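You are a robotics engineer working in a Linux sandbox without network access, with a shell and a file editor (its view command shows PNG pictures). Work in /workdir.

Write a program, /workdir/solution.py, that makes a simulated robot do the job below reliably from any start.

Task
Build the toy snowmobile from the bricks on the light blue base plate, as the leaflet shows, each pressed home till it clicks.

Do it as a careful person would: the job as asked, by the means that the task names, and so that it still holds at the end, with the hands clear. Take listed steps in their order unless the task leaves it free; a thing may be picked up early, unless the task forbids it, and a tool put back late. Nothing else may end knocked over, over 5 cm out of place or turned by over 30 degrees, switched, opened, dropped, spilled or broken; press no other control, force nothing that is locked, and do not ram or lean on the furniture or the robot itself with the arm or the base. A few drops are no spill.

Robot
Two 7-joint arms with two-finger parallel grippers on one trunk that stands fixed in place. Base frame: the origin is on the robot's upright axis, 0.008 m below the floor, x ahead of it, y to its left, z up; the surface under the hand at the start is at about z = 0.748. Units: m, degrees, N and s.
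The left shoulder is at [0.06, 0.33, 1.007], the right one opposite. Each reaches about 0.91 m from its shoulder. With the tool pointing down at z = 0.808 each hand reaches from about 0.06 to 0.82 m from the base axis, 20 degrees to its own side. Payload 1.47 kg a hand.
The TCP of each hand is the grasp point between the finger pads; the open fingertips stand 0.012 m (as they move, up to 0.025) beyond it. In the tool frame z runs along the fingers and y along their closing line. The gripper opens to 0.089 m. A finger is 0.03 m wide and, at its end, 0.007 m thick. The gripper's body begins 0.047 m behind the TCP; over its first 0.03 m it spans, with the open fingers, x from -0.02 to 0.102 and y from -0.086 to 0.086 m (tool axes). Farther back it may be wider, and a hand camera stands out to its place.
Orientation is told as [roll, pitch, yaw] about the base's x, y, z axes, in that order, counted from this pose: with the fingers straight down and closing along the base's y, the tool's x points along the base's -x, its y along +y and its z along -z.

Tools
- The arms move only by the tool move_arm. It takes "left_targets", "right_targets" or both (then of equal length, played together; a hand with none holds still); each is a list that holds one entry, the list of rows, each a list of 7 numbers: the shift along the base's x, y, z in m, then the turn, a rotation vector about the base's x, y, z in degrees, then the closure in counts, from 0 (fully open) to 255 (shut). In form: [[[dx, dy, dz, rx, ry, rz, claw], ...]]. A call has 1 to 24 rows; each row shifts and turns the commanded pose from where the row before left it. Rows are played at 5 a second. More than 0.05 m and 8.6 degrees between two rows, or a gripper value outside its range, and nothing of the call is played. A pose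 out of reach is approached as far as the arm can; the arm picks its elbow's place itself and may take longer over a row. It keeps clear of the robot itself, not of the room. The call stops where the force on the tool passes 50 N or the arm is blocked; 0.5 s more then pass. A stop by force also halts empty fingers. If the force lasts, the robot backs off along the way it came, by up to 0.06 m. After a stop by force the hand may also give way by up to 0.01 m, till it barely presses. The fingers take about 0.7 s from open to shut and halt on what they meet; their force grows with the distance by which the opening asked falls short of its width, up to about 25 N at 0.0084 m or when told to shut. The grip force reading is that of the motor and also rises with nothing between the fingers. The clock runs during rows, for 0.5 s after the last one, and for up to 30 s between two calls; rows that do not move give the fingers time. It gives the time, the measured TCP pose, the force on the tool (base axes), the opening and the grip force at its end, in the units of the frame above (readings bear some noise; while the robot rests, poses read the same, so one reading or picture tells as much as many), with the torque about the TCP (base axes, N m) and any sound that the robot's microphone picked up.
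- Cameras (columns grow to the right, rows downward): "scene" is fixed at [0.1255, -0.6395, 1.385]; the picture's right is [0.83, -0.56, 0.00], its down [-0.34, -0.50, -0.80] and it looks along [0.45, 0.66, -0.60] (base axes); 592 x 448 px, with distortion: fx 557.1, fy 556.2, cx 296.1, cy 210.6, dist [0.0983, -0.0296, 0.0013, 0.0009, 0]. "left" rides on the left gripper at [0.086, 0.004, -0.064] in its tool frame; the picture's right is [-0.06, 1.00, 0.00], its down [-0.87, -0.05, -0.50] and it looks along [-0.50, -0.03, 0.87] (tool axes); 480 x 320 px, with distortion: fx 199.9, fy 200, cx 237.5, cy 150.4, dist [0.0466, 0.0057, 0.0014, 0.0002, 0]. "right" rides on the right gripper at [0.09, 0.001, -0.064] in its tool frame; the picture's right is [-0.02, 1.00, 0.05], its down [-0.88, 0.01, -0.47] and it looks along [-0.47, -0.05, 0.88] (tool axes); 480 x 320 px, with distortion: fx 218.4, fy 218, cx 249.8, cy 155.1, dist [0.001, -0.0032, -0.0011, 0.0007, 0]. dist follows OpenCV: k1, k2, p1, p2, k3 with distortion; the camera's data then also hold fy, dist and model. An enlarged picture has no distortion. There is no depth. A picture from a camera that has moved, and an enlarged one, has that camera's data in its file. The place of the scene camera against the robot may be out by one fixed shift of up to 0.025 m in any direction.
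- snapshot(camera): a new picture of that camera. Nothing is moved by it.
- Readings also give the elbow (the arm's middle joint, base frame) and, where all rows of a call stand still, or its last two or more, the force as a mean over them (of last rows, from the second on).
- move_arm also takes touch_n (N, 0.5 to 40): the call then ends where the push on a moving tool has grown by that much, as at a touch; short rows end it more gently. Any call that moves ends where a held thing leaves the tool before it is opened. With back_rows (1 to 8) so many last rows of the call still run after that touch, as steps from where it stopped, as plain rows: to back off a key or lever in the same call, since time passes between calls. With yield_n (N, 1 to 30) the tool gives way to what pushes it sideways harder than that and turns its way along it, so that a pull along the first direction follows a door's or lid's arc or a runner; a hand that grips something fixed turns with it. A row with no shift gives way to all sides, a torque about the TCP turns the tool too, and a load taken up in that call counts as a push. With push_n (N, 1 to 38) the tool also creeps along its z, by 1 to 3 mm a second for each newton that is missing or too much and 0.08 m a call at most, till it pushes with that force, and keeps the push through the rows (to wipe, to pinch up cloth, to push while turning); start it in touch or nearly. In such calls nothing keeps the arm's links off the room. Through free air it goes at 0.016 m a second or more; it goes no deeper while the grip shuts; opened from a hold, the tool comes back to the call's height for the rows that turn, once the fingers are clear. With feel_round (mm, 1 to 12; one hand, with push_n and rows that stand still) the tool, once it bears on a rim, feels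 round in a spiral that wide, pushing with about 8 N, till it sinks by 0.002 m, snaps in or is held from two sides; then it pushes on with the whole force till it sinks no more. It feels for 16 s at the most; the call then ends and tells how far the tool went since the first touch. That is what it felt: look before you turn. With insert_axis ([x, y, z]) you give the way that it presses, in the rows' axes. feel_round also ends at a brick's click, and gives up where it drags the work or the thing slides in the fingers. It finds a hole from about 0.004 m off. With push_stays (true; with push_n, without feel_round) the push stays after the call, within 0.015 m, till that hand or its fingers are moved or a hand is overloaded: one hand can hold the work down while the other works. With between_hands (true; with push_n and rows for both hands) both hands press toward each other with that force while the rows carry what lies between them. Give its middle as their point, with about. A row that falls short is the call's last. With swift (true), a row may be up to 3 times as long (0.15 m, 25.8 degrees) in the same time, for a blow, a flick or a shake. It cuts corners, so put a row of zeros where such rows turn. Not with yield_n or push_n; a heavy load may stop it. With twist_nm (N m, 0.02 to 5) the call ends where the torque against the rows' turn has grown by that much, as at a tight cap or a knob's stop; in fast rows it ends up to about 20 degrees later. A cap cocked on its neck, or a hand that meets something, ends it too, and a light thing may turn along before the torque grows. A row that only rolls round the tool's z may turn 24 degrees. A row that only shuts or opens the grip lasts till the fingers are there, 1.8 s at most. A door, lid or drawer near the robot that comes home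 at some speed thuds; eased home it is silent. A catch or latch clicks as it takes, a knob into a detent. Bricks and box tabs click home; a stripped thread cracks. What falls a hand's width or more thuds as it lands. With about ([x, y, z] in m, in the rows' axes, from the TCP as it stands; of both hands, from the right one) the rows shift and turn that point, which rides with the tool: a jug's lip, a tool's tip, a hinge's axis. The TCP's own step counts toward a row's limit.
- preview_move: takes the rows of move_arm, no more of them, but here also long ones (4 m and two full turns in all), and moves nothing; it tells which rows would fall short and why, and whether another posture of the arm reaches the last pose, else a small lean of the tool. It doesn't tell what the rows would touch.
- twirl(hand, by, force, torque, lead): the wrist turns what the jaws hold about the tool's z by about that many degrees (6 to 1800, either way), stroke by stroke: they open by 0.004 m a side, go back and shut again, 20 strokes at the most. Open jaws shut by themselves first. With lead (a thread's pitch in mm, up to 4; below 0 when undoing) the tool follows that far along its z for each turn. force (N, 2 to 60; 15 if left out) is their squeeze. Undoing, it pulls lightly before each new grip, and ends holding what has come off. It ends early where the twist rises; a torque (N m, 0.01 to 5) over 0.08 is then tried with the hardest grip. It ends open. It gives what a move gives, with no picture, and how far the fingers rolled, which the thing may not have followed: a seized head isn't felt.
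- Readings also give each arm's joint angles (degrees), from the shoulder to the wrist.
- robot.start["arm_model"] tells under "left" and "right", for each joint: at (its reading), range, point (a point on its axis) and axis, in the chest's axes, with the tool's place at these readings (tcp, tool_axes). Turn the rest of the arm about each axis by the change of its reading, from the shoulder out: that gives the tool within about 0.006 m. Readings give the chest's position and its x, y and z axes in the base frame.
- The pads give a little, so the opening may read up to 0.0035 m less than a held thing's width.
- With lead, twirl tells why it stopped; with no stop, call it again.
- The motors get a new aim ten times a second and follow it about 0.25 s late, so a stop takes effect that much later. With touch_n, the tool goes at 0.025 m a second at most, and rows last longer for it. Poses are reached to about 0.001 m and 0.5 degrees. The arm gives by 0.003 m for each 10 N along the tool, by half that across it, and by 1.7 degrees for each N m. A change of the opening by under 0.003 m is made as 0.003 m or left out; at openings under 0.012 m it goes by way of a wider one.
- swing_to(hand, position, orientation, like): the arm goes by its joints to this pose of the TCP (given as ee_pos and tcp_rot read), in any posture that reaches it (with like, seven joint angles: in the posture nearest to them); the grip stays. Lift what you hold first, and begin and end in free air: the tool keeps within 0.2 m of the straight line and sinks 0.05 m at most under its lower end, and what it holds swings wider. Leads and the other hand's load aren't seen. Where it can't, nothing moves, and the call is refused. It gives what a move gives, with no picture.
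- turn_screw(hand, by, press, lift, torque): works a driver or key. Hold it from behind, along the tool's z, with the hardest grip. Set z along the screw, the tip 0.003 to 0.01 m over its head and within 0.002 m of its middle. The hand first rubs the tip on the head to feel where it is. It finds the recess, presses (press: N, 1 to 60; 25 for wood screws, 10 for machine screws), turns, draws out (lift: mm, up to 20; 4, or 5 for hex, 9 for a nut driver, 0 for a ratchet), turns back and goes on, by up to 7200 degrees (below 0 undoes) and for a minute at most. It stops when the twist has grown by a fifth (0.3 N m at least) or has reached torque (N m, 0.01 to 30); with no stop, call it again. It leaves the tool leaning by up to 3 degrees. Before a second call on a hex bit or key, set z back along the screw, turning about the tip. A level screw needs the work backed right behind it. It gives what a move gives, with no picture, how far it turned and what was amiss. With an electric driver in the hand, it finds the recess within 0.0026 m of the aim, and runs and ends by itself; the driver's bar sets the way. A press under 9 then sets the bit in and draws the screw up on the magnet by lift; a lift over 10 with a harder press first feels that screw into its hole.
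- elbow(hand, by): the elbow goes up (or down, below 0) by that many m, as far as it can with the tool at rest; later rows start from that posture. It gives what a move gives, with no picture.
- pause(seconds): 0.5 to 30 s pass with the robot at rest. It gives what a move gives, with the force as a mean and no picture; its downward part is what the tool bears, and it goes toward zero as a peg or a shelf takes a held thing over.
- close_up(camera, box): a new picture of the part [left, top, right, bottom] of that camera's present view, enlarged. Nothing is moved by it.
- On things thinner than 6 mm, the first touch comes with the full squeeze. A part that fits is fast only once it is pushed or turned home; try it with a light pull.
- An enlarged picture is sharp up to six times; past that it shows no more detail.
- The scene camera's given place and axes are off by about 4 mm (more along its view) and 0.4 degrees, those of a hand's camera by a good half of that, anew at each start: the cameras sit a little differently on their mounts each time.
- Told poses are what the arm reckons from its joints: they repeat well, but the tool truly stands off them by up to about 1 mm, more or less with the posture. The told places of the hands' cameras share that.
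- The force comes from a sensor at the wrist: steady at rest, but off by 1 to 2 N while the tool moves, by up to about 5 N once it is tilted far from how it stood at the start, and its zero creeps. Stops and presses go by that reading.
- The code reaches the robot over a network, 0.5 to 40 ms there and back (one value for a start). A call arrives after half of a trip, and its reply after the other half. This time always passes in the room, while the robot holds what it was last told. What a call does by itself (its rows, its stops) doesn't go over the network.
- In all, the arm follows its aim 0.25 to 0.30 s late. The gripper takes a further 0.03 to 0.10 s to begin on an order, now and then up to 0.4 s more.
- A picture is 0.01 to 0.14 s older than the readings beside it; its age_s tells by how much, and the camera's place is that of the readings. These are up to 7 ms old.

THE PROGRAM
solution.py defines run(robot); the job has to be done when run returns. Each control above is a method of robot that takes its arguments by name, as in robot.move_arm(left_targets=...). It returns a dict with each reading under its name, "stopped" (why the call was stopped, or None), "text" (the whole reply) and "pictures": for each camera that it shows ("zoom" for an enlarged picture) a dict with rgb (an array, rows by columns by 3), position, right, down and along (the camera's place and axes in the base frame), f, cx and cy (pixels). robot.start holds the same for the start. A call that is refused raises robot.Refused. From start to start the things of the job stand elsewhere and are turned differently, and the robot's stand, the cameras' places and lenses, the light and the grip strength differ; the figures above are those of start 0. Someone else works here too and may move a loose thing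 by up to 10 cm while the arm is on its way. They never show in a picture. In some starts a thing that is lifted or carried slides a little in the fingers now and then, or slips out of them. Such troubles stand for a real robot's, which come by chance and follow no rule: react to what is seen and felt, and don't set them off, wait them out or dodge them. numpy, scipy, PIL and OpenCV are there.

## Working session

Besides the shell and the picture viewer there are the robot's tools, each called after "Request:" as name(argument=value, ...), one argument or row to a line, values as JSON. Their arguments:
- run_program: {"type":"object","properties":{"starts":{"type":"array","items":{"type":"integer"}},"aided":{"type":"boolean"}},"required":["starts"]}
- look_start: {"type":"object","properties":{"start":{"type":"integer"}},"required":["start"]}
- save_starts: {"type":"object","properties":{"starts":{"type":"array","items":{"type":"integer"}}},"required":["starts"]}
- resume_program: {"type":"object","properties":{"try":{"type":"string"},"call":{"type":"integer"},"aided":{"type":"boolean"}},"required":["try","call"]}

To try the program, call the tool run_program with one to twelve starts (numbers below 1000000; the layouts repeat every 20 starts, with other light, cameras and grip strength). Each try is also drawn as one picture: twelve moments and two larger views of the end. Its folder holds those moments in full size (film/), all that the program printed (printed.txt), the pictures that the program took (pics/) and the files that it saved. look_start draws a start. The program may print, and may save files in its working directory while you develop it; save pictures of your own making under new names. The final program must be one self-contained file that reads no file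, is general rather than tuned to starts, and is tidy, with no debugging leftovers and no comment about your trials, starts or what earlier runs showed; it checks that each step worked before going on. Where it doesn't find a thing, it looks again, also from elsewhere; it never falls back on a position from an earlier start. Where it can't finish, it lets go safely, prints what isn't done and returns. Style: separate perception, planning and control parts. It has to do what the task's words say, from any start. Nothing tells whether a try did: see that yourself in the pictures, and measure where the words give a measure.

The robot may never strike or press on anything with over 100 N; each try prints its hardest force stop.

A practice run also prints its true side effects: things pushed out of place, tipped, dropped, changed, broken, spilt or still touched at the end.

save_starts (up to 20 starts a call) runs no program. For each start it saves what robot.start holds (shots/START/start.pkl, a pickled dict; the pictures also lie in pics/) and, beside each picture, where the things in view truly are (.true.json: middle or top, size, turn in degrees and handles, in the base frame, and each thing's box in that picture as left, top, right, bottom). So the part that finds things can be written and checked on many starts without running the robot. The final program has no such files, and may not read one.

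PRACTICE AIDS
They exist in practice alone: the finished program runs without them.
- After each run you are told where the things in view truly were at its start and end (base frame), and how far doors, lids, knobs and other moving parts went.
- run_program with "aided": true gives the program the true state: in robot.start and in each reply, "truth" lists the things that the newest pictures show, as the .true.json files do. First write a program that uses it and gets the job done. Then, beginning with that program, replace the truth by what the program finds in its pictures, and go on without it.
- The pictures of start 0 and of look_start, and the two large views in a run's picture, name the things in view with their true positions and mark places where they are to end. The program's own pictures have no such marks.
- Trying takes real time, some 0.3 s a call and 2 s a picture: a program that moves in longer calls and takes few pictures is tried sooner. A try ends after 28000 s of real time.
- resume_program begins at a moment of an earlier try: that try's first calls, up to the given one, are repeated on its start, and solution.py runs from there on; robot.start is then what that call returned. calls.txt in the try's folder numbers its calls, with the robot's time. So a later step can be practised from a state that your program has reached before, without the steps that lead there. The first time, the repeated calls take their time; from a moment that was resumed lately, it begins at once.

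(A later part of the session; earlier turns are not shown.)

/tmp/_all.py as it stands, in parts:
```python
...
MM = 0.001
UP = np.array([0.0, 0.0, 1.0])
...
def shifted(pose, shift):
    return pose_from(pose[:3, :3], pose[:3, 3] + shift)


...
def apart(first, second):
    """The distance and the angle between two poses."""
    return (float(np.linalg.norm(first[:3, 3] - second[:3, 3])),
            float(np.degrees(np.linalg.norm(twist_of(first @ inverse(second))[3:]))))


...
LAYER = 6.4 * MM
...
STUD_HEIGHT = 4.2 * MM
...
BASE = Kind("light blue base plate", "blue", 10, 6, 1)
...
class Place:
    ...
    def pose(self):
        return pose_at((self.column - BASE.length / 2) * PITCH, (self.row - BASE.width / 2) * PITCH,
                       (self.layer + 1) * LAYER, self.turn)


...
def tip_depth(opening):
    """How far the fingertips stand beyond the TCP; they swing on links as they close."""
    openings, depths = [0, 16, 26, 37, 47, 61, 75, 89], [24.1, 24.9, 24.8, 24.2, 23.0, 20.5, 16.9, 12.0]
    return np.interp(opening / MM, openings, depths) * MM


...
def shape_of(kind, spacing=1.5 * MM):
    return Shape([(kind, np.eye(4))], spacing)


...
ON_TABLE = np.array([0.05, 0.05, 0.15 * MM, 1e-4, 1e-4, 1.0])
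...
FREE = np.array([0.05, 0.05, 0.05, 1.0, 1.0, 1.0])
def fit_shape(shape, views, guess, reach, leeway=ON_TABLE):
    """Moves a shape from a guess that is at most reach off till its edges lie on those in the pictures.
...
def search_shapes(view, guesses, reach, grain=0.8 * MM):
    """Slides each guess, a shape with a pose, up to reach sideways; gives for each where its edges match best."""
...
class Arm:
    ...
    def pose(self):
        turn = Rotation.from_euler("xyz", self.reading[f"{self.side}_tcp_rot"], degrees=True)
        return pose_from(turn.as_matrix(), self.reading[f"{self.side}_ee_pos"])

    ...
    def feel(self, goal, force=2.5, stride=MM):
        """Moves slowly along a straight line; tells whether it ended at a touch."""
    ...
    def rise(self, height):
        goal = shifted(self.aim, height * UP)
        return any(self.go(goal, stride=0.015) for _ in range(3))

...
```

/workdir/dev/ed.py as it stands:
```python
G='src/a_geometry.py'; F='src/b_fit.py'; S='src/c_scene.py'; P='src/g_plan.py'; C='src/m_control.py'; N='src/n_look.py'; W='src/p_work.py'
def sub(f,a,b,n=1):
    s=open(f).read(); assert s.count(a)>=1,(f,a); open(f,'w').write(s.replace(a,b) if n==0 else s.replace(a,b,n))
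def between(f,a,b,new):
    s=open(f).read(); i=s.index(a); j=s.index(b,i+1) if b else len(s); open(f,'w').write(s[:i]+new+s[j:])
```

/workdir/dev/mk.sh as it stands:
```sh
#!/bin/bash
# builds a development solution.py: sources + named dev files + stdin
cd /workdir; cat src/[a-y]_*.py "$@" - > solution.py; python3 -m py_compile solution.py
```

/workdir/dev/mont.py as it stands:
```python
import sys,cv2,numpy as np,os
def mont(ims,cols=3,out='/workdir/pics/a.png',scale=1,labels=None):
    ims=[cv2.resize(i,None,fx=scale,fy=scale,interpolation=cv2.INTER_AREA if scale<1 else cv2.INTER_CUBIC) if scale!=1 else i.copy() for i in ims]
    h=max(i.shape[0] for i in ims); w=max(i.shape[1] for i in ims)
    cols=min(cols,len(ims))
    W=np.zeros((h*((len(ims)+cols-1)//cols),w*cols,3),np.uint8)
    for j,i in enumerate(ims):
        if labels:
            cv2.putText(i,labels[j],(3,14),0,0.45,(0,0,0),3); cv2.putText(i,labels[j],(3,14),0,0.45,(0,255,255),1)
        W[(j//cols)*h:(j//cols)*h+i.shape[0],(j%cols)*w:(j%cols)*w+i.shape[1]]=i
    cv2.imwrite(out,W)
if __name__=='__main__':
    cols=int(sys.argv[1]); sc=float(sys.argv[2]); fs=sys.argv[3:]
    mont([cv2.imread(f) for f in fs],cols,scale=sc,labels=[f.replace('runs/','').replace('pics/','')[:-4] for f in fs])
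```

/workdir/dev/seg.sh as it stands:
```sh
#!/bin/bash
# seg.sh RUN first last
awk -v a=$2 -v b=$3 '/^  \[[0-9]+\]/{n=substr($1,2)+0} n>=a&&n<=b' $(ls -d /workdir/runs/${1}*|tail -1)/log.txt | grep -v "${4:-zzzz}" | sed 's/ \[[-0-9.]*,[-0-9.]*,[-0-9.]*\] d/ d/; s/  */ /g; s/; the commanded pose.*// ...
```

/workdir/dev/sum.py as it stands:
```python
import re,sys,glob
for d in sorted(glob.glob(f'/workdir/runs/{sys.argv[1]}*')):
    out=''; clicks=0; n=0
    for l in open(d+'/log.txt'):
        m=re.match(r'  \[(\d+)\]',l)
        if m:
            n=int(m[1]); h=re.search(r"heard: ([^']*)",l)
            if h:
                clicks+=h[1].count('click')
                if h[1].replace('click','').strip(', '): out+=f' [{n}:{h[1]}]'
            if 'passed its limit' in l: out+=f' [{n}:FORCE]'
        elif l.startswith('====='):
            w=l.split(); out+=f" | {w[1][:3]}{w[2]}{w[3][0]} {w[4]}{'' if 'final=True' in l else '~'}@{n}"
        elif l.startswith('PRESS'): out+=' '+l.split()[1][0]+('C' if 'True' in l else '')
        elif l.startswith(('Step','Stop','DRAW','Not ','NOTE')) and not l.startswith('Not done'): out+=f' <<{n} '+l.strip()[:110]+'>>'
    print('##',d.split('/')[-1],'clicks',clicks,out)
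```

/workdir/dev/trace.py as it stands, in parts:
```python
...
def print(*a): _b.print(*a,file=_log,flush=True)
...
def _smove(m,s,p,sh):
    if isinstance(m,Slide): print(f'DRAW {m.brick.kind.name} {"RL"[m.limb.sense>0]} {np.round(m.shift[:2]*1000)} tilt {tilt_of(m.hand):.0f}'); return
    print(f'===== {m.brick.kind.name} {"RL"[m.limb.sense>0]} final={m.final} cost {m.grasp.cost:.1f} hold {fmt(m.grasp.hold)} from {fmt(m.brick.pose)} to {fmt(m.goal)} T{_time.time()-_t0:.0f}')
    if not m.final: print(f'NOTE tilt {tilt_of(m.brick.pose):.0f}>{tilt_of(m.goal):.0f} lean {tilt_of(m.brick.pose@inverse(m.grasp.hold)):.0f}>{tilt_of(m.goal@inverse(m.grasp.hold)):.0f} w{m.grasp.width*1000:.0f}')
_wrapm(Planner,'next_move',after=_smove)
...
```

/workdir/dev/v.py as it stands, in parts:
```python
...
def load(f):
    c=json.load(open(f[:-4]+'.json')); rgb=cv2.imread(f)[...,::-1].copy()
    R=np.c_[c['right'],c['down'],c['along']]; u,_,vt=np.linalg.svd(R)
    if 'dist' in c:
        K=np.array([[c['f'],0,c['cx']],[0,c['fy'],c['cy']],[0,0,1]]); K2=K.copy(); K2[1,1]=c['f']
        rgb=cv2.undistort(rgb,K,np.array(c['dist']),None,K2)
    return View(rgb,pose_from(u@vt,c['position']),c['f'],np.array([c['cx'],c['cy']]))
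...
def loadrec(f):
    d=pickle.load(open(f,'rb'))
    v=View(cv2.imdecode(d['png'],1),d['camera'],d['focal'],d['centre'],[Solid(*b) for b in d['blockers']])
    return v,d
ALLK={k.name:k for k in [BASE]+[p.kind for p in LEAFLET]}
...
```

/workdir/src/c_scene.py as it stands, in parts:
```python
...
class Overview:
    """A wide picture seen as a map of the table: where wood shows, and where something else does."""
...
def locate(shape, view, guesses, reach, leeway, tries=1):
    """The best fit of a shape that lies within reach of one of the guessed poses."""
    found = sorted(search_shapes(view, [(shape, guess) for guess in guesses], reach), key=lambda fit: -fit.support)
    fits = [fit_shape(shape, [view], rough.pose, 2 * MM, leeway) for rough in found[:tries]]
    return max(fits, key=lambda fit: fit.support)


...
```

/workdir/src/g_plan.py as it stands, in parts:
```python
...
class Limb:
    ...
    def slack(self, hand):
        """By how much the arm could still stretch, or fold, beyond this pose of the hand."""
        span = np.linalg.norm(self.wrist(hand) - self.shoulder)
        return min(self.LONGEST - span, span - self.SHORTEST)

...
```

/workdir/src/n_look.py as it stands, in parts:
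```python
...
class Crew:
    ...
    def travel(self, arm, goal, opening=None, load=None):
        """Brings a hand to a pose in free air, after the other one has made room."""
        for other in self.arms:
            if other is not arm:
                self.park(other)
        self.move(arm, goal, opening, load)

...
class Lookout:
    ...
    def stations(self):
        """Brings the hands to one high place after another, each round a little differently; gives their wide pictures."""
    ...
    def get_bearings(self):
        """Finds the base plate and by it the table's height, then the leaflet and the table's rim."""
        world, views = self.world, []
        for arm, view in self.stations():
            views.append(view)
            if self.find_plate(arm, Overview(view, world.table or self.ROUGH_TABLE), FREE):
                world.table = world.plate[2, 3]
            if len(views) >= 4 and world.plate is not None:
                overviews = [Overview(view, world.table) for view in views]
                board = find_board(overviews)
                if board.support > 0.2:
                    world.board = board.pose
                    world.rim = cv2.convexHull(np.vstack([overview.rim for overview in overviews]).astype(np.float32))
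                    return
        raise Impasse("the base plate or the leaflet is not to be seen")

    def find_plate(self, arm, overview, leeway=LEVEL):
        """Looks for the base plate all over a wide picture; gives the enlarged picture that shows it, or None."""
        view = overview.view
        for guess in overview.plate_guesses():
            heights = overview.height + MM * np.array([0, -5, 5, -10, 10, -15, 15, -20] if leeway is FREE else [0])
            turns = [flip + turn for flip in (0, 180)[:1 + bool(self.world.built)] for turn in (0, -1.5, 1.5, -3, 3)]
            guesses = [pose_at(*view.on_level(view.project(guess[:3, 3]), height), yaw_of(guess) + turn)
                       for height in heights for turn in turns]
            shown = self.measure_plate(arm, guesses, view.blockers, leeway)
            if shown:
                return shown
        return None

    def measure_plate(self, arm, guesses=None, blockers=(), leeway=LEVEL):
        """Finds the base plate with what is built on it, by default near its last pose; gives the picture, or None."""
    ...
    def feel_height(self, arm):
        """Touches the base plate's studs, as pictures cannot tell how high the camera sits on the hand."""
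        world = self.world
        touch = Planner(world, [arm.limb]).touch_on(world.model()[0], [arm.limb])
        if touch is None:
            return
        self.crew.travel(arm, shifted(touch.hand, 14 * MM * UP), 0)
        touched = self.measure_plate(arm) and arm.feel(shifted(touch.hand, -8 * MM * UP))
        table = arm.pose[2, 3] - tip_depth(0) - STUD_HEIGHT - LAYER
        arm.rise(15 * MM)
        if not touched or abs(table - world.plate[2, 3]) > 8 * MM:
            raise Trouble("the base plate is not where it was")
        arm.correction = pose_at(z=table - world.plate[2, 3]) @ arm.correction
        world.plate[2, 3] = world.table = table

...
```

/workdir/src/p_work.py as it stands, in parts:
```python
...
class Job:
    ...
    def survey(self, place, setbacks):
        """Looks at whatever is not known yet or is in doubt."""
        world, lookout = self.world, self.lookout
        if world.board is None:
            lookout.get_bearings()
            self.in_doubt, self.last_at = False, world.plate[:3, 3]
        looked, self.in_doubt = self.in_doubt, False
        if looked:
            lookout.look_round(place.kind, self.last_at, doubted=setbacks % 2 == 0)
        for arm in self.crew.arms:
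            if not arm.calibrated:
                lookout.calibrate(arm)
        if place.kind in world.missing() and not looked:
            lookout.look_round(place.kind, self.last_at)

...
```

```bash
cd /workdir && sed -i "s/    if not m.final: print/    if not m.final and tilt_of(m.brick.pose)>5: print/" dev/trace.py; python3 dev/sum.py 030 | cut -c1-2500; python3 dev/lands.py 030
```

```text
## 030_start32 clicks 13  | bla1x4p L@72 g tC | bla1x4p L@108 g tC | gre2x4p L@142 g tC | gre2x4b R@177 gC | bla2x4b R@200 gC | red2x2p R@224 gC | red2x6p R@247 g tC | red2x3s L@283 gC | red2x2b R@307 gC | bla2x3b R@330 gC | gre2x2b L@356 gC | whi2x2s R@379 gC | yel2x2b R@401 gC
## 030_start33 clicks 13  | bla1x4p R@68 g tC | bla1x4p L@108 g tC | gre2x4p R@145 <<153 Step 3: the grey 2x4 plate is not where it was.>> | gre2x4p R@170 g tC | gre2x4b R@214 gC | bla2x4b R@236 gC | red2x2p R@259 gC | red2x6p R@290 g tC | red2x3s L@325 gC | red2x2b R@351 gC | bla2x3b R@374 gC | gre2x2b R@397 gC | whi2x2s R@421 gC | yel2x2b R@449 gC
## 030_start34 clicks 13  | bla1x4p L@70 g tC | bla1x4p L@109 g tC | gre2x4p L@143 <<154 Step 3: the left hand was stopped on its way: stopped in row 6 (left hand): the held thing left the tool; the >> | gre2x4p L@172 g tC | gre2x4b L~@212 <<212 NOTE tilt 0>0 lean 12>12 w32>> | gre2x4b L@225 gC | bla2x4b L~@246 <<246 NOTE tilt 0>0 lean 12>12 w32>> | bla2x4b L@261 gC | red2x2p R@283 gC | red2x6p R@307 g tC | red2x3s R@343 <<354 Step 6: the right hand was stopped on its way: stopped in row 12 (right hand): the held thing left the tool; t>> | red2x3s R@362 gC | red2x2b L@390 gC | bla2x3b L@412 gC | gre2x2b L@435 gC | whi2x2s R@456 gC | yel2x2b L@480 gC
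## 030_start35 clicks 13  | bla1x4p L@69 g tC | bla1x4p L@108 g tC | gre2x4p L@142 g tC | gre2x4b L@179 gC | bla2x4b R@201 gC | red2x2p R@226 gC | red2x6p R@249 g tC | red2x3s L@285 <<295 Step 6: the red 2x3 slope is not where it was.>> | red2x3s L@313 gC | red2x2b R@337 gC | bla2x3b R@359 gC | gre2x2b L@381 gC | whi2x2s L@403 gC | yel2x2b L@424 gC
## 030_start36 clicks 0  | bla1x4p L~@66 <<66 NOTE tilt 0>0 lean 0>0 w16>> <<78 Step 2: the black 1x4 plate is not in the hand.>> <<96 NOTE lead 19 black 2x4 brick>> | bla1x4p L~@96 <<96 NOTE tilt 0>0 lean 0>0 w16>> <<108 Step 2: the black 1x4 plate is not in the hand.>> <<126 NOTE lead 18 black 2x4 brick>> <<142 NOTE ex#67 None 42s>> <<151 NOTE ex#70 h2 tilt0 s0.80 21s>> <<158 NOTE ex#73 None 35s>> <<165 NOTE ex#76 None 30s>> <<172 NOTE ex#79 None 19s>> <<184 NOTE ex#82 None 19s>> <<196 NOTE ex#85 None 19s>> | bla1x4p L~@223 <<223 NOTE tilt 0>0 lean 0>0 w16>> <<235 Step 2: the black 1x4 plate is not in the hand.>> <<254 NOTE lead 19 black 2x4 brick>> | bla1x4p L~@254 <<254 NOTE tilt 0>0 lean 0>0 w16>> <<267 Step 2: the black 1x4 plate is not in the hand.>> <<286 NOTE lead 19 black 2x4 brick>> <<301 NOTE ex#138 h3 tilt0 s0.81 23s>> <<310 NOTE ex#141 None 42s>> <<317 NOTE ex#144 None 40s>> <<324 NOTE ex#147 None 32s>> <<335 NOTE ex#150 None 21s>> <<343 NOTE ex#153 None 22s>> <<353 NOTE ex#156 None 22s>> <<363 NOTE ex#159 None 20s>> | bla1x4p L~@391 <<391 NOTE tilt 0>0 lean 0>0 w16>> <<403 Step 2: the black 1x4 plate is not in the hand.>> <<421 NOTE lead 19 black 2x4 brick>> | bla1x4p L~@421 <<421 NOTE tilt 0>0 lean 0>0 w16>> <<435 Step 2: the black 1x4 plate is not in the hand.>> <<467 NOTE ex#211 None 39s>> <<476 NOTE ex#214 h3 tilt0 s0.81 23s>> <<483 NOTE ex#217 None 40s>> <<490 NOTE ex#220 None 31s>> <<499 NOTE ex#223 None 19s>>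 <<511 NOTE ex#226 None 20s>> <<518 NOTE ex#229 None 20s>> <<525 NOTE ex#232 None 20s>> | bla1x4p L~@551 <<551 NOTE tilt 0>0 lean 0>0 w16>> <<563 Step 2: the black 1x4 plate is not in the hand.>> <<581 NOTE lead 19 black 2x4 brick>> | bla1x4p L~@581 <<581 NOTE tilt 0>0 lean 0>0 w16>> <<596 Step 2: the black 1x4 plate is not in the hand.>> <<630 NOTE ex#285 h3 tilt0 s0.81 23s>> <<639 NOTE ex#288 None 37s>> <<646 NOTE ex#291 None 37s>> <<655 NOTE ex#294 None 31s>> <<662 NOTE ex#297 None 28s>> <<669 NOTE ex#300 None 21s>> <<681 NOTE ex#303 None 22s>> <<688 NOTE ex#306 None 20s>> | bla1x4p L~@714 <<714 NOTE tilt 0>0 lean 0>0 w16>> <<727 Step 2: the black 1x4 plate is not in the hand.>> <<745 NOTE lead 15 black 2x4 brick>> | bla1x4p L~@745 <<745 NOTE tilt 0>0 lean 0>0 w16>> <<757 Step 2: the black 1x4 plate is not in the hand.>> <<790 NOTE ex#358 None 45s>> <<799 NOTE ex#361 h3 tilt0 s0.79 25s>> <<806 NOTE ex#364 None 44s>> <<813 NOTE ex#367 None 35s>> <<820 NOTE ex#370 None 23s>> <<832 NOTE ex#373 None 23s>> <<839 NOTE ex#376 None 23s
## 030_start37 clicks 0  <<30 Step 2: the base plate is not where it was.>> <<70 Step 2: the base plate is not where it was.>> <<107 NOTE ex#50 h-1 tilt0 s0.78 20s>> <<114 NOTE ex#53 h-0 tilt0 s0.83 23s>> <<134 Step 2: the base plate is not where it was.>> <<174 Step 2: the base plate is not where it was.>> <<209 NOTE ex#102 h0 tilt0 s0.78 20s>> <<216 NOTE ex#105 h-0 tilt0 s0.83 22s>> <<238 Step 2: the base plate is not where it was.>> <<278 Step 2: the base plate is not where it was.>> <<313 NOTE ex#154 h-0 tilt0 s0.77 22s>> <<320 NOTE ex#157 h-1 tilt0 s0.83 23s>> <<340 Step 2: the base plate is not where it was.>> <<380 Step 2: the base plate is not where it was.>> <<413 NOTE ex#206 h0 tilt0 s0.78 22s>> <<422 NOTE ex#209 h-0 tilt0 s0.84 23s>>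 <<442 Step 2: the base plate is not where it was.>> <<483 Step 2: the base plate is not where it was.>> <<518 NOTE ex#259 h-0 tilt0 s0.78 23s>> <<525 NOTE ex#262 h-1 tilt0 s0.83 24s>> <<545 Step 2: the base plate is not where it was.>> <<585 Step 2: the base plate is not where it was.>> <<620 NOTE ex#311 h0 tilt0 s0.77 22s>> <<627 NOTE ex#314 h-1 tilt1 s0.83 23s>> <<647 Step 2: the base plate is not where it was.>> <<687 Step 2: the base plate is not where it was.>> <<722 NOTE ex#363 h-0 tilt0 s0.78 22s>> <<729 NOTE ex#366 h-1 tilt0 s0.84 22s>> <<749 Step 2: the base plate is not where it was.>> <<789 Step 2: the base plate is not where it was.>> <<789 Stopping: the black 1x4 plate could not be put on.>>
## 030_start39 clicks 14  | bla1x4p L@94 g tC | bla1x4p L@132 g tC | gre2x4p L@169 g tC | gre2x4b R@206 gC | bla2x4b L@230 gC | red2x2p R@256 gC | red2x6p R@281 g tC | red2x3s R@316 gC | red2x2b L@341 gC | bla2x3b R@364 gC | gre2x2b L@387 gC | whi2x2s R@410 [432:click,pop] g tC | yel2x2b L@444 gC
## 030_start40 clicks 13  | bla1x4p R@64 g tC | bla1x4p L@107 g tC | gre2x4p L@143 g tC | gre2x4b R@180 gC | bla2x4b R@203 gC | red2x2p R@226 gC | red2x6p L@248 g tC | red2x3s L@286 gC | red2x2b R@313 gC | bla2x3b R@335 gC | gre2x2b R@358 gC | whi2x2s L@379 gC | yel2x2b L@406 gC
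t33 red2x2p R (-0.0 +1.9 3.3) (+0.0 +0.2 3.3) (+0.1 +0.1 3.4) (-0.3 -0.4 3.5) (-0.9 +0.4 3.4) (+0.6 -0.2 2.4) True gC
t33 whi2x2s R (+0.1 +2.1 3.4) (+0.2 -0.5 3.2) (-0.3 +0.1 3.1) (-0.1 +0.3 3.3) (+0.7 +0.5 2.3) True gC
{1: 67, 5: 1, 2: 7, 4: 1, 3: 2} steps [(0.4, 1), (0.5, 6), (0.6, 8), (0.7, 6), (0.8, 16), (0.9, 13), (1.0, 14), (1.1, 10), (1.2, 4)]
top,x,y mean [3.96 0.07 0.04] sd [0.33 0.3  0.3 ]
```

```bash
cd /workdir; grep "^camera\|^table\|^board" runs/030_start36/log.txt; dev/seg.sh 030_start36 66 80 "^rec\|lead"; echo; dev/seg.sh 030_start37 1 31 | cut -c1-150
```

```text
board [ 870.   -208.    745.99] [ 0.  0. -5.] s0.47 o0.00 n0 0.8s
camera [ 6.46 -2.15 -1.86] [-0.24 -0.12 -0.01] plate [ 687.37 -174.11  745.99] [ 0.    0.   29.23] 0.39
table 0.7459922505848189 [ 6.46 -2.15 -1.86] [-0.24 -0.12 -0.01]
camera [1.76 2.58 0.22] [-0.19  0.15  0.  ] plate [ 687.52 -173.75  745.99] [ 0.    0.   29.33] 0.24
table 0.7424000000000001 [ 1.76  2.58 -3.07] [-0.19  0.15  0.  ]
 [66] l [ 599.6 179.8 1069.9] d[-0.4 -0.2 -0.1] F[0.1,0.1,-0.1] w88.8 
loc#28 1 [ 687.11 -174.51 746.08] [-0.01 0. 29.23] s0.75 o0.79 n1261 0.1s
 plate [ 687.12 -174.53 746.06] [-0.01 0. 29.23] s0.75 o0.78 n1261 moved 0.2
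missing [] clutter [[488.0, -719.0, 122.0], [612.0, -665.0, 98.0], [539.0, -755.0, 75.0], [716.0, -728.0, 56.0], [672.0, -89.0, 35.0], [642.0, -7.0, 30.0]]
state 70
===== black 1x4 plate L final=False cost 0.0 hold [ -0. 0. -26.58] [0. 0. 0.] from [694.12 101.89 742.41] [-0. 0. 90.7] to [560. 140. 742.4] [ 0. 0. 90.7] T111
NOTE tilt 0>0 lean 0>0 w16
 [71] r [ 299.7 -449.8 1020.1] d[-0.3 0.2 0.1] F[0.1,0.4,-0.1] w88.8 
 [72] l [693.8 102.3 804.1] d[-0.3 0.4 0.1] F[0.4,0.0,-0.2] w32.0 
loc#31 1 [690.69 104.42 745.91] [ 0. -0. 90.49] s0.78 o0.82 n214 0.0s
 [74] l [690.9 104.4 802.8] d[0.2 0. 0.3] F[0.2,0.2,-0.5] w32.0 
 [75] l [690.7 104.5 772.2] d[-0. 0.1 -0.3] F[0.2,-0.2,-0.3] w32.0 {'touch_n': 4} 
 [76] l [691.1 104. 773.9] d[ 0.4 -0.4 1.4] F[0.5,-0.3,2.3] w9.6 
 [77] l [690.9 104.3 772.5] d[ 0.2 -0.1 -0. ] F[0.2,0.1,-0.4] w23.8 
 [78] l [690.4 104.4 807.3] d[-0.3 0. -0.2] F[0.2,0.2,-0.3] w23.8 
Step 2: the black 1x4 plate is not in the hand.
 [79] l [ 392. 255.8 1069.8] d[-0.2 -0.1 -0.2] F[0.2,0.0,-0.3] w88.4 
loc#32 1 [ 687.2 -174.65 745.88] [-0.01 -0. 29.25] s0.82 o0.83 n1031 0.1s
 plate [ 687.23 -174.68 745.86] [-0.01 -0. 29.25] s0.82 o0.84 n1031 moved 0.3

 [1] r [ 379.4 -239.7 1070.2] d[-0.6 0.3 0.2] F[-0.4,0.2,0.0] w88.8 
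loc#1 1 [588.73 -88.09 736.07] [ 0.15 0.21 173.55] s0.79 o0.73 n1939 0.4s
 plate [588.73 -88.09 736.06] [ 0.15 0.21 173.55] s0.79 o0.73 n1939 moved 13.9
 [4] l [500.1 300.5 980.4] d[0.1 0.5 0.4] F[-0.2,0.0,0.2] w88.8 
 swing l [ 90. -31. -74.]
 swung [4.9, -5.7, -1.0, 121.1, -0.1, 64.8, -139.9]
 [6] l [ 379.8 239.8 1069.9] d[-0.2 -0.2 -0.1] F[0.0,0.1,0.1] w88.8 
loc#2 1 [585.9 -85.68 746.17] [ 0.11 0.24 173.59] s0.80 o0.87 n1897 0.4s
 plate [585.9 -85.68 746.17] [ 0.11 0.24 173.58] s0.80 o0.87 n1897 moved 13.9
 [9] l [ 599.9 180.1 1069.8] d[-0.1 0.1 -0.2] F[-0.3,-0.3,0.0] w88.8 
 [11] r [ 600.1 -180. 1069.9] d[ 0.1 0. -0.1] F[0.0,0.2,-0.1] w88.8 
loc#3 1 [588.12 -86.66 736.13] [ 0.09 0.01 173.58] s0.91 o0.79 n1894 0.4s
 plate [588.12 -86.66 736.13] [ 0.09 0.01 173.58] s0.91 o0.79 n1894 moved 11.0
board [ 726. -108. 736.13] [ 0. 0. -13.] s0.55 o0.00 n0 0.7s
 [14] r [ 300.1 -449.9 1019.8] d[ 0.1 0.1 -0.2] F[0.0,0.0,-0.1] w88.8 
 [15] l [572.2 -74. 999.6] d[-0.2 0.3 0.3] F[-0.2,0.0,-0.1] w88.8 
loc#4 1 [586.22 -83.79 746.21] [ -0.03 0.14 173.47] s0.94 o0.89 n1852 0.1s
 plate [586.21 -83.79 746.24] [ -0.05 0.12 173.47] s0.96 o0.98 n1780 moved 10.7
 [17] l [586.1 -83.8 859.3] d[-0.1 0. -0.1] F[0.0,-0.1,0.2] w88.8 
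loc#5 1 [585.81 -83.64 746.28] [ -0.05 0.17 173.49] s0.94 o0.98 n1756 0.1s
 plate [585.81 -83.64 746.28] [ -0.05 0.17 173.49] s0.94 o0.98 n1756 moved 0.4
 [19] l [585.9 -84.1 859.8] d[-0.3 -0.3 0.4] F[-0.2,-0.1,-0.2] w88.8 
loc#6 1 [587.1 -81.63 746.47] [ -0.11 0.12 173.5 ] s0.88 o0.72 n1867 0.1s
 plate [587.1 -81.63 746.47] [ -0.11 0.12 173.5 ] s0.88 o0.72 n1867 moved 2.4
 [21] l [586.3 -83.4 859.5] d[0.1 0.4 0.1] F[0.0,-0.1,-0.2] w88.8 
loc#7 1 [584.34 -80.87 746.29] [ -0.03 0.02 173.5 ] s0.88 o0.98 n1750 0.1s
 plate [584.34 -80.87 746.29] [ -0.03 0.02 173.5 ] s0.88 o0.98 n1750 moved 2.9
 [23] l [586.5 -83.8 859.6] d[0.3 0. 0.2] F[0.2,-0.1,0.1] w88.8 
loc#8 1 [584.54 -83.76 746.77] [ 0.13 0.17 173.53] s0.82 o0.73 n1868 0.1s
 plate [584.54 -83.76 746.77] [ 0.13 0.17 173.53] s0.82 o0.73 n1868 moved 2.9
camera [ -0.88 1.34 -10.25] [-0.02 0.11 0.03] plate [585.35 -82.16 736.13] [ 0. 0. 173.53] 0.5
 [572.07 -74.15 999.43] [ 0.01 0.09 -14.98] miss [ 0.13 0.07 -0.16] [-0.04 0.01 -0.03]
 [585.76 -83.99 859.08] [ 0.02 0.11 -14.96] miss [ 0.28 -0.04 -0.1 ] [-0.04 0.06 -0.01]
 [586.41 -84.11 859.65] [-0.27 0.09 59.96] miss [-0.09 -0.22 0.09] [0. 0.1 0. ]
 [586.19 -83.13 858.93] [ -0.16 0.1 -179.83] miss [-0.1 -0.04 -0.09] [-0.07 0.13 0. ]
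 [586.19 -83.68 859.35] [ -0.09 -0.24 -75.01] miss [-0.19 0.23 0.39] [0.03 0.11 0.03]
 [25] l [499.6 300.3 979.8] d[-0.4 0.3 -0.2] F[0.2,0.0,0.1] w0.0 
 swing l [ 78. -18. -68.]
 swung [-1.0, -5.8, 4.8, 121.2, 0.3, 64.6, 139.8]
 [27] l [578.3 -73. 784.7] d[ 0. 0.3 -0.1] F[-0.1,-0.1,0.0] w0.0 
loc#9 1 [585.03 -82.27 735.82] [ -0.01 0.02 173.49] s0.84 o0.97 n1450 0.1s
 plate [585.03 -82.28 735.82] [ -0.02 0.04 173.49] s0.84 o0.97 n1450 moved 0.5
 [29] l [578.4 -73.5 779.3] d[ 0.1 -0.2 0. ] F[-0.1,-0.1,0.6] w0.0 {'touch_n': 2.5} STOP 
 [30] l [578.4 -73.5 794.5] d[ 0.1 -0.2 0.2] F[-0.2,-0.3,0.0] w0.0 
Step 2: the base plate is not where it was.
 [31] l [ 379.5 240.1 1069.9] d[-0.5 0.1 -0.1] F[-0.2,-0.2,0.0] w88.8 
```

```bash
cd /workdir && dev/seg.sh 030_start39 421 444 "^loc"
```

```text
 [422] r [558.4 -23.1 855. ] d[-0.8 -0.6 0.1] F[0.0,0.2,-0.4] w31.6 
 [423] r [558.7 -22.8 826.3] d[-0.5 -0.3 -0.2] F[0.1,0.2,-0.6] w31.6 {'touch_n': 4} 
 [424] r [559. -23.1 824.2] d[-0.2 -0.6 0. ] F[0.2,0.1,0.3] w31.6 {'touch_n': 2} STOP 
 dab [ 0.89 -2.36 3.68] [0.27 0.04 0.16]
 [425] r [560.8 -22.6 826. ] d[-0.6 0.3 -0.5] F[0.1,0.3,-0.5] w31.6 
 [426] r [561.2 -22.5 823.7] d[-0.2 0.4 0. ] F[0.2,0.1,0.1] w31.6 {'touch_n': 2} STOP 
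 dab [-0.64 -0.42 3.29] [0.27 0.04 0.16]
 found True
 [427] r [561.2 -22.6 823.7] d[2.7 1.6 8.3] F[0.6,-0.4,10.3] w31.6 
 [428] r [560.1 -24.3 819.9] d[3.2 0.9 9.5] F[1.0,-0.8,12.7] w31.6 
 [429] r [560. -24.4 819.8] d[ 4.5 1.6 13.5] F[2.7,-0.8,16.0] w31.6 
 [430] r [560. -24.5 819.5] d[ 5.6 2.2 16.5] F[-0.2,-2.7,22.0] w31.6 
 [431] r [560.2 -24.5 818.6] d[ 6.9 2.8 18.9] F[1.0,-1.6,22.9] w31.6 
 [432] r [559.4 -24.1 818. ] d[-0.8 0.4 -0.6] F[-0.2,0.4,0.1] w31.6 ['heard: click,pop']
PRESS grip False
 [433] r [559.2 -24.3 819. ] d[-1. 0.2 0.4] F[0.4,0.1,-0.4] w39.7 
 [434] r [559.5 -24.8 853.6] d[-0.7 -0.3 0. ] F[0.0,0.2,-0.4] w39.7 
 plate [555.25 -37.85 734.35] [ 0.04 -0.02 75.04] s0.75 o0.78 n1360 moved 2.1
 off [-0.43 -0.01 0.09] [0.01 0.16 0.17]
 [437] r [559.5 -24.8 853.5] d[-0.7 -0.3 -0.1] F[0.2,0.2,-0.2] w0.0 
 [438] r [556.1 -29. 846.7] d[-1.3 1.2 0. ] F[0.3,0.3,-0.5] w0.0 
 [439] r [556.7 -28.6 840. ] d[-0.7 1.6 0. ] F[-0.4,0.2,0.2] w0.0 {'touch_n': 2.5} STOP 
 [440] r [556.2 -29. 839.5] d[2.8 1.6 9.6] F[2.2,-0.3,10.7] w0.0 ['heard: click']
 [441] r [556.2 -29.1 839.3] d[ 5. 2.8 16.1] F[2.2,-1.4,19.8] w0.0 
 [442] r [555.9 -28.6 839.8] d[-0.3 0.5 0.5] F[-0.5,0.6,0.0] w0.0 
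PRESS top True
 [443] r [555.9 -28.7 859.4] d[-0.3 0.4 0.1] F[0.1,0.2,-0.4] w0.0 
 [444] r [555.9 -28.7 859.3] d[-0.3 0.4 0. ] F[0.1,0.3,-0.4] w50.5 
 plate [554.05 -36.97 734.23] [ 0.02 -0.02 75.09] s0.77 o0.80 n1500 moved 1.5
 off [-0.48 -0.1 0.03] [-0.04 -0.29 0.05]
state 446
===== yellow 2x2 brick L final=True cost 0.0 hold [ 0. 0. -27.99] [-0. 0. 90.] from [629.59 155.13 734.3 ] [-0. 0. 16.09] to [545.84 -67.93 811.02] [ 0.02 0.02 -14.91] T6
```

```bash
cd /workdir && cat > /tmp/e.py <<'E'
exec(open('dev/ed.py').read())
sub(N,'''        world, views = self.world, []
        for arm, view in self.stations():
            views.append(view)
            if self.find_plate(arm, Overview(view, world.table or self.ROUGH_TABLE), FREE):
                world.table = world.plate[2, 3]
''','''        world, views, heights = self.world, [], []
        for arm, view in self.stations():
            views.append(view)
            if self.find_plate(arm, Overview(view, world.table or self.ROUGH_TABLE), FREE):
                heights.append(world.plate[2, 3])
                world.table = world.plate[2, 3] = np.mean(heights)
''')
sub(N,'[0, -5, 5, -10, 10, -15, 15, -20] if','[0, -5, 5, -10, 10, -15, 15, -20, 20, -25] if')
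sub(N,'''        self.crew.travel(arm, shifted(touch.hand, 14 * MM * UP), 0)
        touched = self.measure_plate(arm) and arm.feel(shifted(touch.hand, -8 * MM * UP))
        table = arm.pose[2, 3] - tip_depth(0) - STUD_HEIGHT - LAYER
        arm.rise(15 * MM)
        if not touched or abs(table - world.plate[2, 3]) > 8 * MM:
''','''        self.crew.travel(arm, shifted(touch.hand, 22 * MM * UP), 0)
        before = world.plate
        touched = (self.measure_plate(arm) and apart(before, world.plate)[0] < 5 * MM
                   and arm.feel(shifted(touch.hand, -16 * MM * UP)))
        table = arm.pose[2, 3] - tip_depth(0) - STUD_HEIGHT - LAYER
        arm.rise(15 * MM)
        if not touched:
''')
sub(W,'''        for arm in self.crew.arms:
            if not arm.calibrated:''','''        for arm in sorted(self.crew.arms, key=lambda arm: -arm.limb.slack(world.plate)):
            if not arm.calibrated:''')
E
python3 /tmp/e.py; dev/mk.sh dev/trace.py </dev/null; grep -h "^table" runs/02[79]*/log.txt runs/030*/log.txt | awk '{$1="";$2=""; print}' | cut -d']' -f1 | tr '\n' ';'
```

```text
  [ 2.32 -1.69 -0.08;  [-0.22 2.2 0.29;  [-0.23 -0.98 1.15;  [1.69 2.83 1.44;  [ 4.19 -0.45 -2.89;  [-0.71 2.45 -0.9 ;  [ 4.18 -0.32 -3.2 ;  [-0.62 2.57 -0.59;  [ 5.42 -1.39 -1.16;  [ 1.48 1.33 -2.33;  [ 2.61 1.45 -3.19;  [0.26 2.01 0.34;  [0.53 0.53 2.24;  [-1.65 2.34 -0.55;  [0.79 0.59 1.97;  [-1.69 2.34 0.06;  [ 2.94 -0.64 1.57;  [-2.44 0.83 1.64;  [ 3.05 -0.03 -0.39;  [ 1.18 4.09 -1.52;  [-0.61 -0.33 -0.02;  [-3.68 -0.2 3.5 ;  [ 2.34 -1.74 -3.43;  [-0.62 1.52 4.93;  [ 4.22 -0.05 1.79;  [-0.17 2.74 2.1 ;  [ 0.02 -1.74 2.51;  [0.43 1.74 2.87;  [ 6.46 -2.15 -1.86;  [ 1.76 2.58 -3.07;  [-0.53 -1.52 4.9 ;  [ 2.5 0.91 -1.93;  [ 3.31 -2.04 -3.14;  [-1.23 2.27 3.87;
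```

Request:
run_program(
  starts=[36,37],
)

```text
start 36: the program ran to its end; ended at 729 s after 489 calls; force stops 0; side effects: none; picture: runs/031_start36/film.png
truly, at the start (base frame, m): light blue base plate middle [0.687, -0.174, 0.748], turned -151.0 degrees; black one-by-four building plate middle [0.669, 0.186, 0.748], turned 126.0 degrees; black one-by-four building plate middle [0.691, 0.104, 0.748], turned 91.0 degrees; grey two-by-four building plate middle [0.59, 0.032, 0.748], turned 42.0 degrees; black two-by-four brick middle [0.778, -0.042, 0.754], turned -85.0 degrees; grey two-by-four brick middle [0.467, -0.435, 0.754], turned 62.0 degrees; red two-by-six building plate middle [0.519, -0.275, 0.748], turned 55.0 degrees; red two-by-two building plate middle [0.65, -0.323, 0.748], turned 55.0 degrees; black two-by-three brick middle [0.495, 0.067, 0.754], turned 118.0 degrees; red two-by-two brick middle [0.654, -0.033, 0.754], turned 114.0 degrees; red two-by-three sloped brick middle [0.756, 0.079, 0.754], turned 88.0 degrees; white two-by-two sloped brick middle [0.498, -0.079, 0.754], turned 82.0 degrees; green two-by-two brick middle [0.557, -0.068, 0.754], turned 93.0 degrees; yellow two-by-two brick middle [0.64, -0.392, 0.754], turned -84.0 degrees
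truly, at the end (base frame, m): light blue base plate middle [0.684, -0.161, 0.748], turned -150.0 degrees; black one-by-four building plate middle [0.714, -0.116, 0.754], turned 30.0 degrees; black one-by-four building plate middle [0.738, -0.158, 0.754], turned 30.0 degrees; grey two-by-four building plate middle [0.657, -0.176, 0.754], turned 30.0 degrees; black two-by-four brick middle [0.656, -0.176, 0.767], turned -150.0 degrees; grey two-by-four brick middle [0.712, -0.145, 0.767], turned 120.0 degrees; red two-by-six building plate middle [0.698, -0.153, 0.78], turned 30.0 degrees; red two-by-two building plate middle [0.643, -0.184, 0.78], turned 30.0 degrees; black two-by-three brick middle [0.649, -0.18, 0.792], turned 30.0 degrees; red two-by-two brick middle [0.684, -0.16, 0.793], turned 120.0 degrees; red two-by-three sloped brick middle [0.719, -0.141, 0.793], turned 30.0 degrees; white two-by-two sloped brick middle [0.698, -0.152, 0.812], turned 30.0 degrees; green two-by-two brick middle [0.656, -0.176, 0.812], turned 120.0 degrees; yellow two-by-two brick middle [0.656, -0.176, 0.831], turned -60.0 degrees

start 37: the program ran to its end; ended at 671 s after 428 calls; force stops 0; side effects: none; picture: runs/031_start37/film.png
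truly, at the start (base frame, m): light blue base plate middle [0.585, -0.083, 0.749], turned 174.0 degrees; black one-by-four building plate middle [0.425, 0.257, 0.749], turned 119.0 degrees; black one-by-four building plate middle [0.483, 0.248, 0.749], turned -84.0 degrees; grey two-by-four building plate middle [0.719, 0.266, 0.749], turned -127.0 degrees; black two-by-four brick middle [0.631, 0.2, 0.756], turned -100.0 degrees; grey two-by-four brick middle [0.557, -0.36, 0.756], turned -79.0 degrees; red two-by-six building plate middle [0.531, -0.246, 0.749], turned 99.0 degrees; red two-by-two building plate middle [0.616, -0.196, 0.749], turned 69.0 degrees; black two-by-three brick middle [0.452, -0.227, 0.756], turned 73.0 degrees; red two-by-two brick middle [0.568, 0.276, 0.756], turned 115.0 degrees; red two-by-three sloped brick middle [0.399, -0.351, 0.756], turned -1.0 degrees; white two-by-two sloped brick middle [0.525, 0.111, 0.756], turned 51.0 degrees; green two-by-two brick middle [0.402, 0.042, 0.756], turned 65.0 degrees; yellow two-by-two brick middle [0.573, 0.035, 0.756], turned -121.0 degrees; leaflet middle [0.813, -0.123, 0.877], turned -103.0 degrees
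truly, at the end (base frame, m): light blue base plate middle [0.571, -0.084, 0.749], turned 173.0 degrees; black one-by-four building plate middle [0.52, -0.103, 0.756], turned 173.0 degrees; black one-by-four building plate middle [0.526, -0.055, 0.756], turned 173.0 degrees; grey two-by-four building plate middle [0.602, -0.088, 0.756], turned 173.0 degrees; black two-by-four brick middle [0.602, -0.088, 0.769], turned 173.0 degrees; grey two-by-four brick middle [0.539, -0.081, 0.768], turned -97.0 degrees; red two-by-six building plate middle [0.555, -0.083, 0.781], turned 173.0 degrees; red two-by-two building plate middle [0.618, -0.09, 0.781], turned 83.0 degrees; black two-by-three brick middle [0.61, -0.089, 0.794], turned -7.0 degrees; red two-by-two brick middle [0.571, -0.084, 0.794], turned 83.0 degrees; red two-by-three sloped brick middle [0.531, -0.08, 0.794], turned 173.0 degrees; white two-by-two sloped brick middle [0.555, -0.083, 0.813], turned 173.0 degrees; green two-by-two brick middle [0.602, -0.088, 0.813], turned 83.0 degrees; yellow two-by-two brick middle [0.602, -0.088, 0.833], turned -97.0 degrees; white peg tub middle [0.433, -0.658, 0.763], turned -84.0 degrees; yellow peg middle [0.589, -0.617, 0.751], turned -120.0 degrees
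```

```bash
cd /workdir && python3 dev/sum.py 031 | cut -c1-1500; python3 dev/lands.py 031
```

```text
## 031_start36 clicks 13  | bla1x4p L~@66 | bla1x4p R@82 g tC | bla1x4p L~@115 | bla1x4p R@129 <<136 Step 2: the fingers met something on their way down to the black 1x4 plate.>> | bla1x4p R@154 g tC | gre2x4p R@192 g tC | gre2x4b R@227 gC | bla2x4b R~@248 | bla2x4b R@261 gC | red2x2p R@286 gC | red2x6p R@310 g tC | red2x3s L~@345 | red2x3s R@359 gC | red2x2b R@380 gC | bla2x3b R@401 gC | gre2x2b R@423 gC | whi2x2s R@444 gC | yel2x2b R@465 gC
## 031_start37 clicks 13  | bla1x4p L@62 g tC | bla1x4p L@106 g tC | gre2x4p L@141 g tC | gre2x4b R@176 gC | bla2x4b L@200 gC | red2x2p R@223 gC | red2x6p R@246 g tC | red2x3s R@281 gC | red2x2b L@306 gC | bla2x3b R@328 gC | gre2x2b R@354 gC | whi2x2s L@377 gC | yel2x2b R@403 gC
{1: 22, 2: 3, 3: 1} steps [(0.6, 2), (0.7, 5), (0.8, 4), (0.9, 7), (1.0, 4), (1.2, 2), (1.3, 2)]
top,x,y mean [ 4.01 -0.   -0.06] sd [0.33 0.27 0.35]
```

```bash
cd /workdir && cp -r src keep/src_031; dev/seg.sh 031_start36 129 158 "^rec\|lead\|plate \[\|swing\|swung" | head -40; grep "rec#.*1x4" runs/031_start36/log.txt | cut -c1-140; grep "=====" runs/031_start36/log.txt | sed -n 3,5p | cut -c1-220
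```

```text
 [129] l [559.6 120.2 803.6] d[-0.2 0.2 0.3] F[0.2,-0.1,-0.4] w24.1 
state 129
===== black 1x4 plate R final=True cost 0.0 hold [ 0. 0. -26.58] [ 0. 0. 180.] from [560. 120. 742.2] [ 0. 0. 125.91] to [ 715.1 -125.72 748.31] [-0.02 0.01 30.1 ] T191
 [130] l [ 299.4 450. 1020.1] d[-0.6 -0. 0.1] F[0.0,0.2,-0.3] w24.1 
 [131] r [560.1 120.6 804.1] d[0.1 0.6 0.3] F[0.4,0.3,-0.5] w32.0 
loc#41 1 [561.76 117.9 738.14] [ 0. -0. 125.78] s0.56 o0.75 n214 0.0s
 [133] r [561.7 118.6 795.4] d[-0.1 0.7 0.7] F[0.3,0.1,0.1] w32.0 
 [134] r [561.6 118.5 766.8] d[-0.2 0.6 0. ] F[-0.1,-0.1,0.8] w32.0 {'touch_n': 4} STOP 
 [135] r [561.6 118.5 766.8] d[-0.2 0.6 0. ] F[-0.2,-0.1,0.5] w32.0 
 [136] r [561.6 118.3 801.6] d[-0.2 0.4 -0.2] F[0.2,0.4,-0.1] w32.0 
Step 2: the fingers met something on their way down to the black 1x4 plate.
 [137] r [ 391.7 -255.5 1069.8] d[-0.5 0.4 -0.2] F[0.2,0.2,-0.3] w88.4 
loc#42 2 [ 685.98 -170.08 742.86] [ 0.01 -0.05 30.09] s0.85 o0.78 n2082 0.1s
 [150] l [ 391.7 255.6 1069.5] d[-0.5 -0.3 -0.5] F[0.0,0.2,-0.3] w88.4 
 [151] l [ 391.7 255.7 1069.5] d[-0.5 -0.2 -0.5] F[0.0,0.3,-0.4] w88.4 
loc#53 2 [ 685.46 -171.28 742.45] [-0.01 -0.01 29.99] s0.80 o0.78 n1100 0.1s
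 [154] r [ 611.8 -195.3 1069.9] d[-0.4 0.6 -0.1] F[0.3,0.1,-0.1] w88.4 
loc#54 2 [ 685.83 -170.55 742.67] [ 0. 0. 30.1] s0.89 o0.77 n2009 0.1s
missing [] clutter [[485.0, -716.0, 121.0], [611.0, -666.0, 100.0], [530.0, -747.0, 55.0], [612.0, -663.0, 101.0], [750.0, -716.0, 43.0]]
state 158
===== black 1x4 plate R final=True cost 0.0 hold [ 0. 0. -26.58] [ 0. 0. 180.] from [560.99 120.37 742.2 ] [ 0. 0. 126.09] to [ 715.32 -125.72 749.08] [ 0.01 0. 30.1 ] T2
rec#20 [685. 104.] 33 ('black 1x4 plate', '[690.93 103.27 742.21] [-0.   0.  90.7] s0.80 o0.87 n246') 1.5s
rec#21 [663. 185.] 35 ('black 1x4 plate', '[669.37 184.83 742.2 ] [ -0.     0.   125.91] s0.80 o0.89 n255') 1.5s
rec#51 [556. 114.] 34 ('black 1x4 plate', '[560.99 120.37 742.2 ] [  0.     0.   126.09] s0.80 o0.86 n241') 1.1s
===== black 1x4 plate L final=False cost 0.0 hold [ -0.     0.   -26.58] [0. 0. 0.] from [669.37 184.83 742.2 ] [ -0.     0.   125.91] to [560.  120.  742.2] [  0.     0.   125.91] T174
===== black 1x4 plate R final=True cost 0.0 hold [  0.     0.   -26.58] [  0.   0. 180.] from [560.  120.  742.2] [  0.     0.   125.91] to [ 715.1  -125.72  748.31] [-0.02  0.01 30.1 ] T191
===== black 1x4 plate R final=True cost 0.0 hold [  0.     0.   -26.58] [  0.   0. 180.] from [560.99 120.37 742.2 ] [  0.     0.   126.09] to [ 715.32 -125.72  749.08] [ 0.01  0.   30.1 ] T234
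```

```bash
cd /workdir && cat > /tmp/a.py <<'E'
exec(open('dev/v.py').read())
def locate2(shape, view, guesses, reach, leeway, tries=1):
    found = sorted(search_shapes(view, [(shape, guess) for guess in guesses], reach), key=lambda fit: -fit.support)
    A=[fit_shape(shape,[view],fit_shape(shape, [view], rough.pose, 1.2 * MM, np.minimum(leeway,ON_TABLE)).pose,0.8*MM,leeway) for rough in found[:tries]]
    B=[fit_shape(shape, [view], rough.pose, 1.0 * MM, leeway) for rough in found[:tries]]
    return [max(f,key=lambda fit: fit.support) for f in (A,B)]
n=0
for f in sorted(glob.glob('runs/031*/loc*.pkl')+glob.glob('runs/030_start3[2-59]/loc*.pkl')+glob.glob('runs/027*/loc*.pkl')):
    d=pickle.load(open(f,'rb'))
    if d['parts'][0][0]==BASE.name: continue
    v,d=loadrec(f); sh=shape_of(ALLK[d['parts'][0][0]],MM); n+=1
    a=locate(sh,v,d['guesses'],d['reach'],d['leeway'],**d['k']); b,c=locate2(sh,v,d['guesses'],d['reach'],d['leeway'],**d['k'])
    s=[x.support for x in (a,b,c)]
    if max(s)-min(s)>0.04 and max(s)>0.5: print(f[5:],d['parts'][0][0],round(d['reach']*1000),np.round(s,2),np.round([(x.pose-a.pose)[2,3]*1000 for x in (b,c)],1))
print(n)
E
time python3 /tmp/a.py | tail -50
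```

```text
027_start27/loc035.pkl red 2x2 brick 8 [0.61 0.61 0.65] [-0. -0.]
027_start27/loc099.pkl red 2x3 slope 8 [0.73 0.73 0.79] [0. 0.]
027_start27/loc114.pkl green 2x2 brick 8 [0.78 0.78 0.83] [0. 0.]
027_start28/loc035.pkl black 1x4 plate 8 [0.69 0.7  0.65] [-0.  0.]
027_start28/loc101.pkl green 2x2 brick 8 [0.65 0.64 0.71] [-0.  0.]
027_start28/loc108.pkl white 2x2 slope 8 [0.7  0.75 0.75] [0. 0.]
027_start28/loc113.pkl yellow 2x2 brick 8 [0.63 0.63 0.68] [-0.2  0.2]
027_start28/loc115.pkl yellow 2x2 brick 8 [0.76 0.8  0.83] [-0.  0.]
027_start38/loc091.pkl red 2x3 slope 8 [0.7  0.7  0.75] [-0.  0.]
027_start38/loc099.pkl red 2x2 brick 6 [0.71 0.66 0.66] [-0. -0.]
030_start32/loc081.pkl red 2x3 slope 8 [0.65 0.65 0.72] [0. 0.]
030_start32/loc096.pkl green 2x2 brick 8 [0.67 0.67 0.72] [-0. -0.]
030_start32/loc101.pkl white 2x2 slope 8 [0.61 0.63 0.69] [0. 0.]
030_start32/loc106.pkl yellow 2x2 brick 8 [0.72 0.76 0.79] [-0.1 -0. ]
030_start33/loc085.pkl black 2x4 brick 10 [0.59 0.4  0.6 ] [ 3.8 -0.2]
030_start35/loc111.pkl white 2x2 slope 8 [0.63 0.58 0.58] [0.7 1.1]
030_start39/loc090.pkl red 2x3 slope 8 [0.6  0.68 0.68] [-0.1 -0.1]
031_start36/loc057.pkl black 1x4 plate 10 [0.65 0.65 0.6 ] [ 0.  -1.7]
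031_start36/loc084.pkl red 2x2 plate 8 [0.65 0.65 0.6 ] [ 0. -0.]
031_start36/loc096.pkl red 2x3 slope 8 [0.68 0.69 0.65] [ 0. -0.]
031_start36/loc098.pkl red 2x3 slope 8 [0.65 0.67 0.6 ] [-0.5 -0. ]
031_start36/loc103.pkl red 2x2 brick 8 [0.74 0.74 0.68] [ 0. -0.]
031_start36/loc113.pkl green 2x2 brick 8 [0.62 0.67 0.62] [-0.  0.]
031_start36/loc118.pkl white 2x2 slope 8 [0.62 0.68 0.61] [-0. -0.]
031_start36/loc123.pkl yellow 2x2 brick 8 [0.66 0.71 0.66] [-0.  0.]
627
real	2m51.457s
user	2m49.903s
sys	0m1.668s
```

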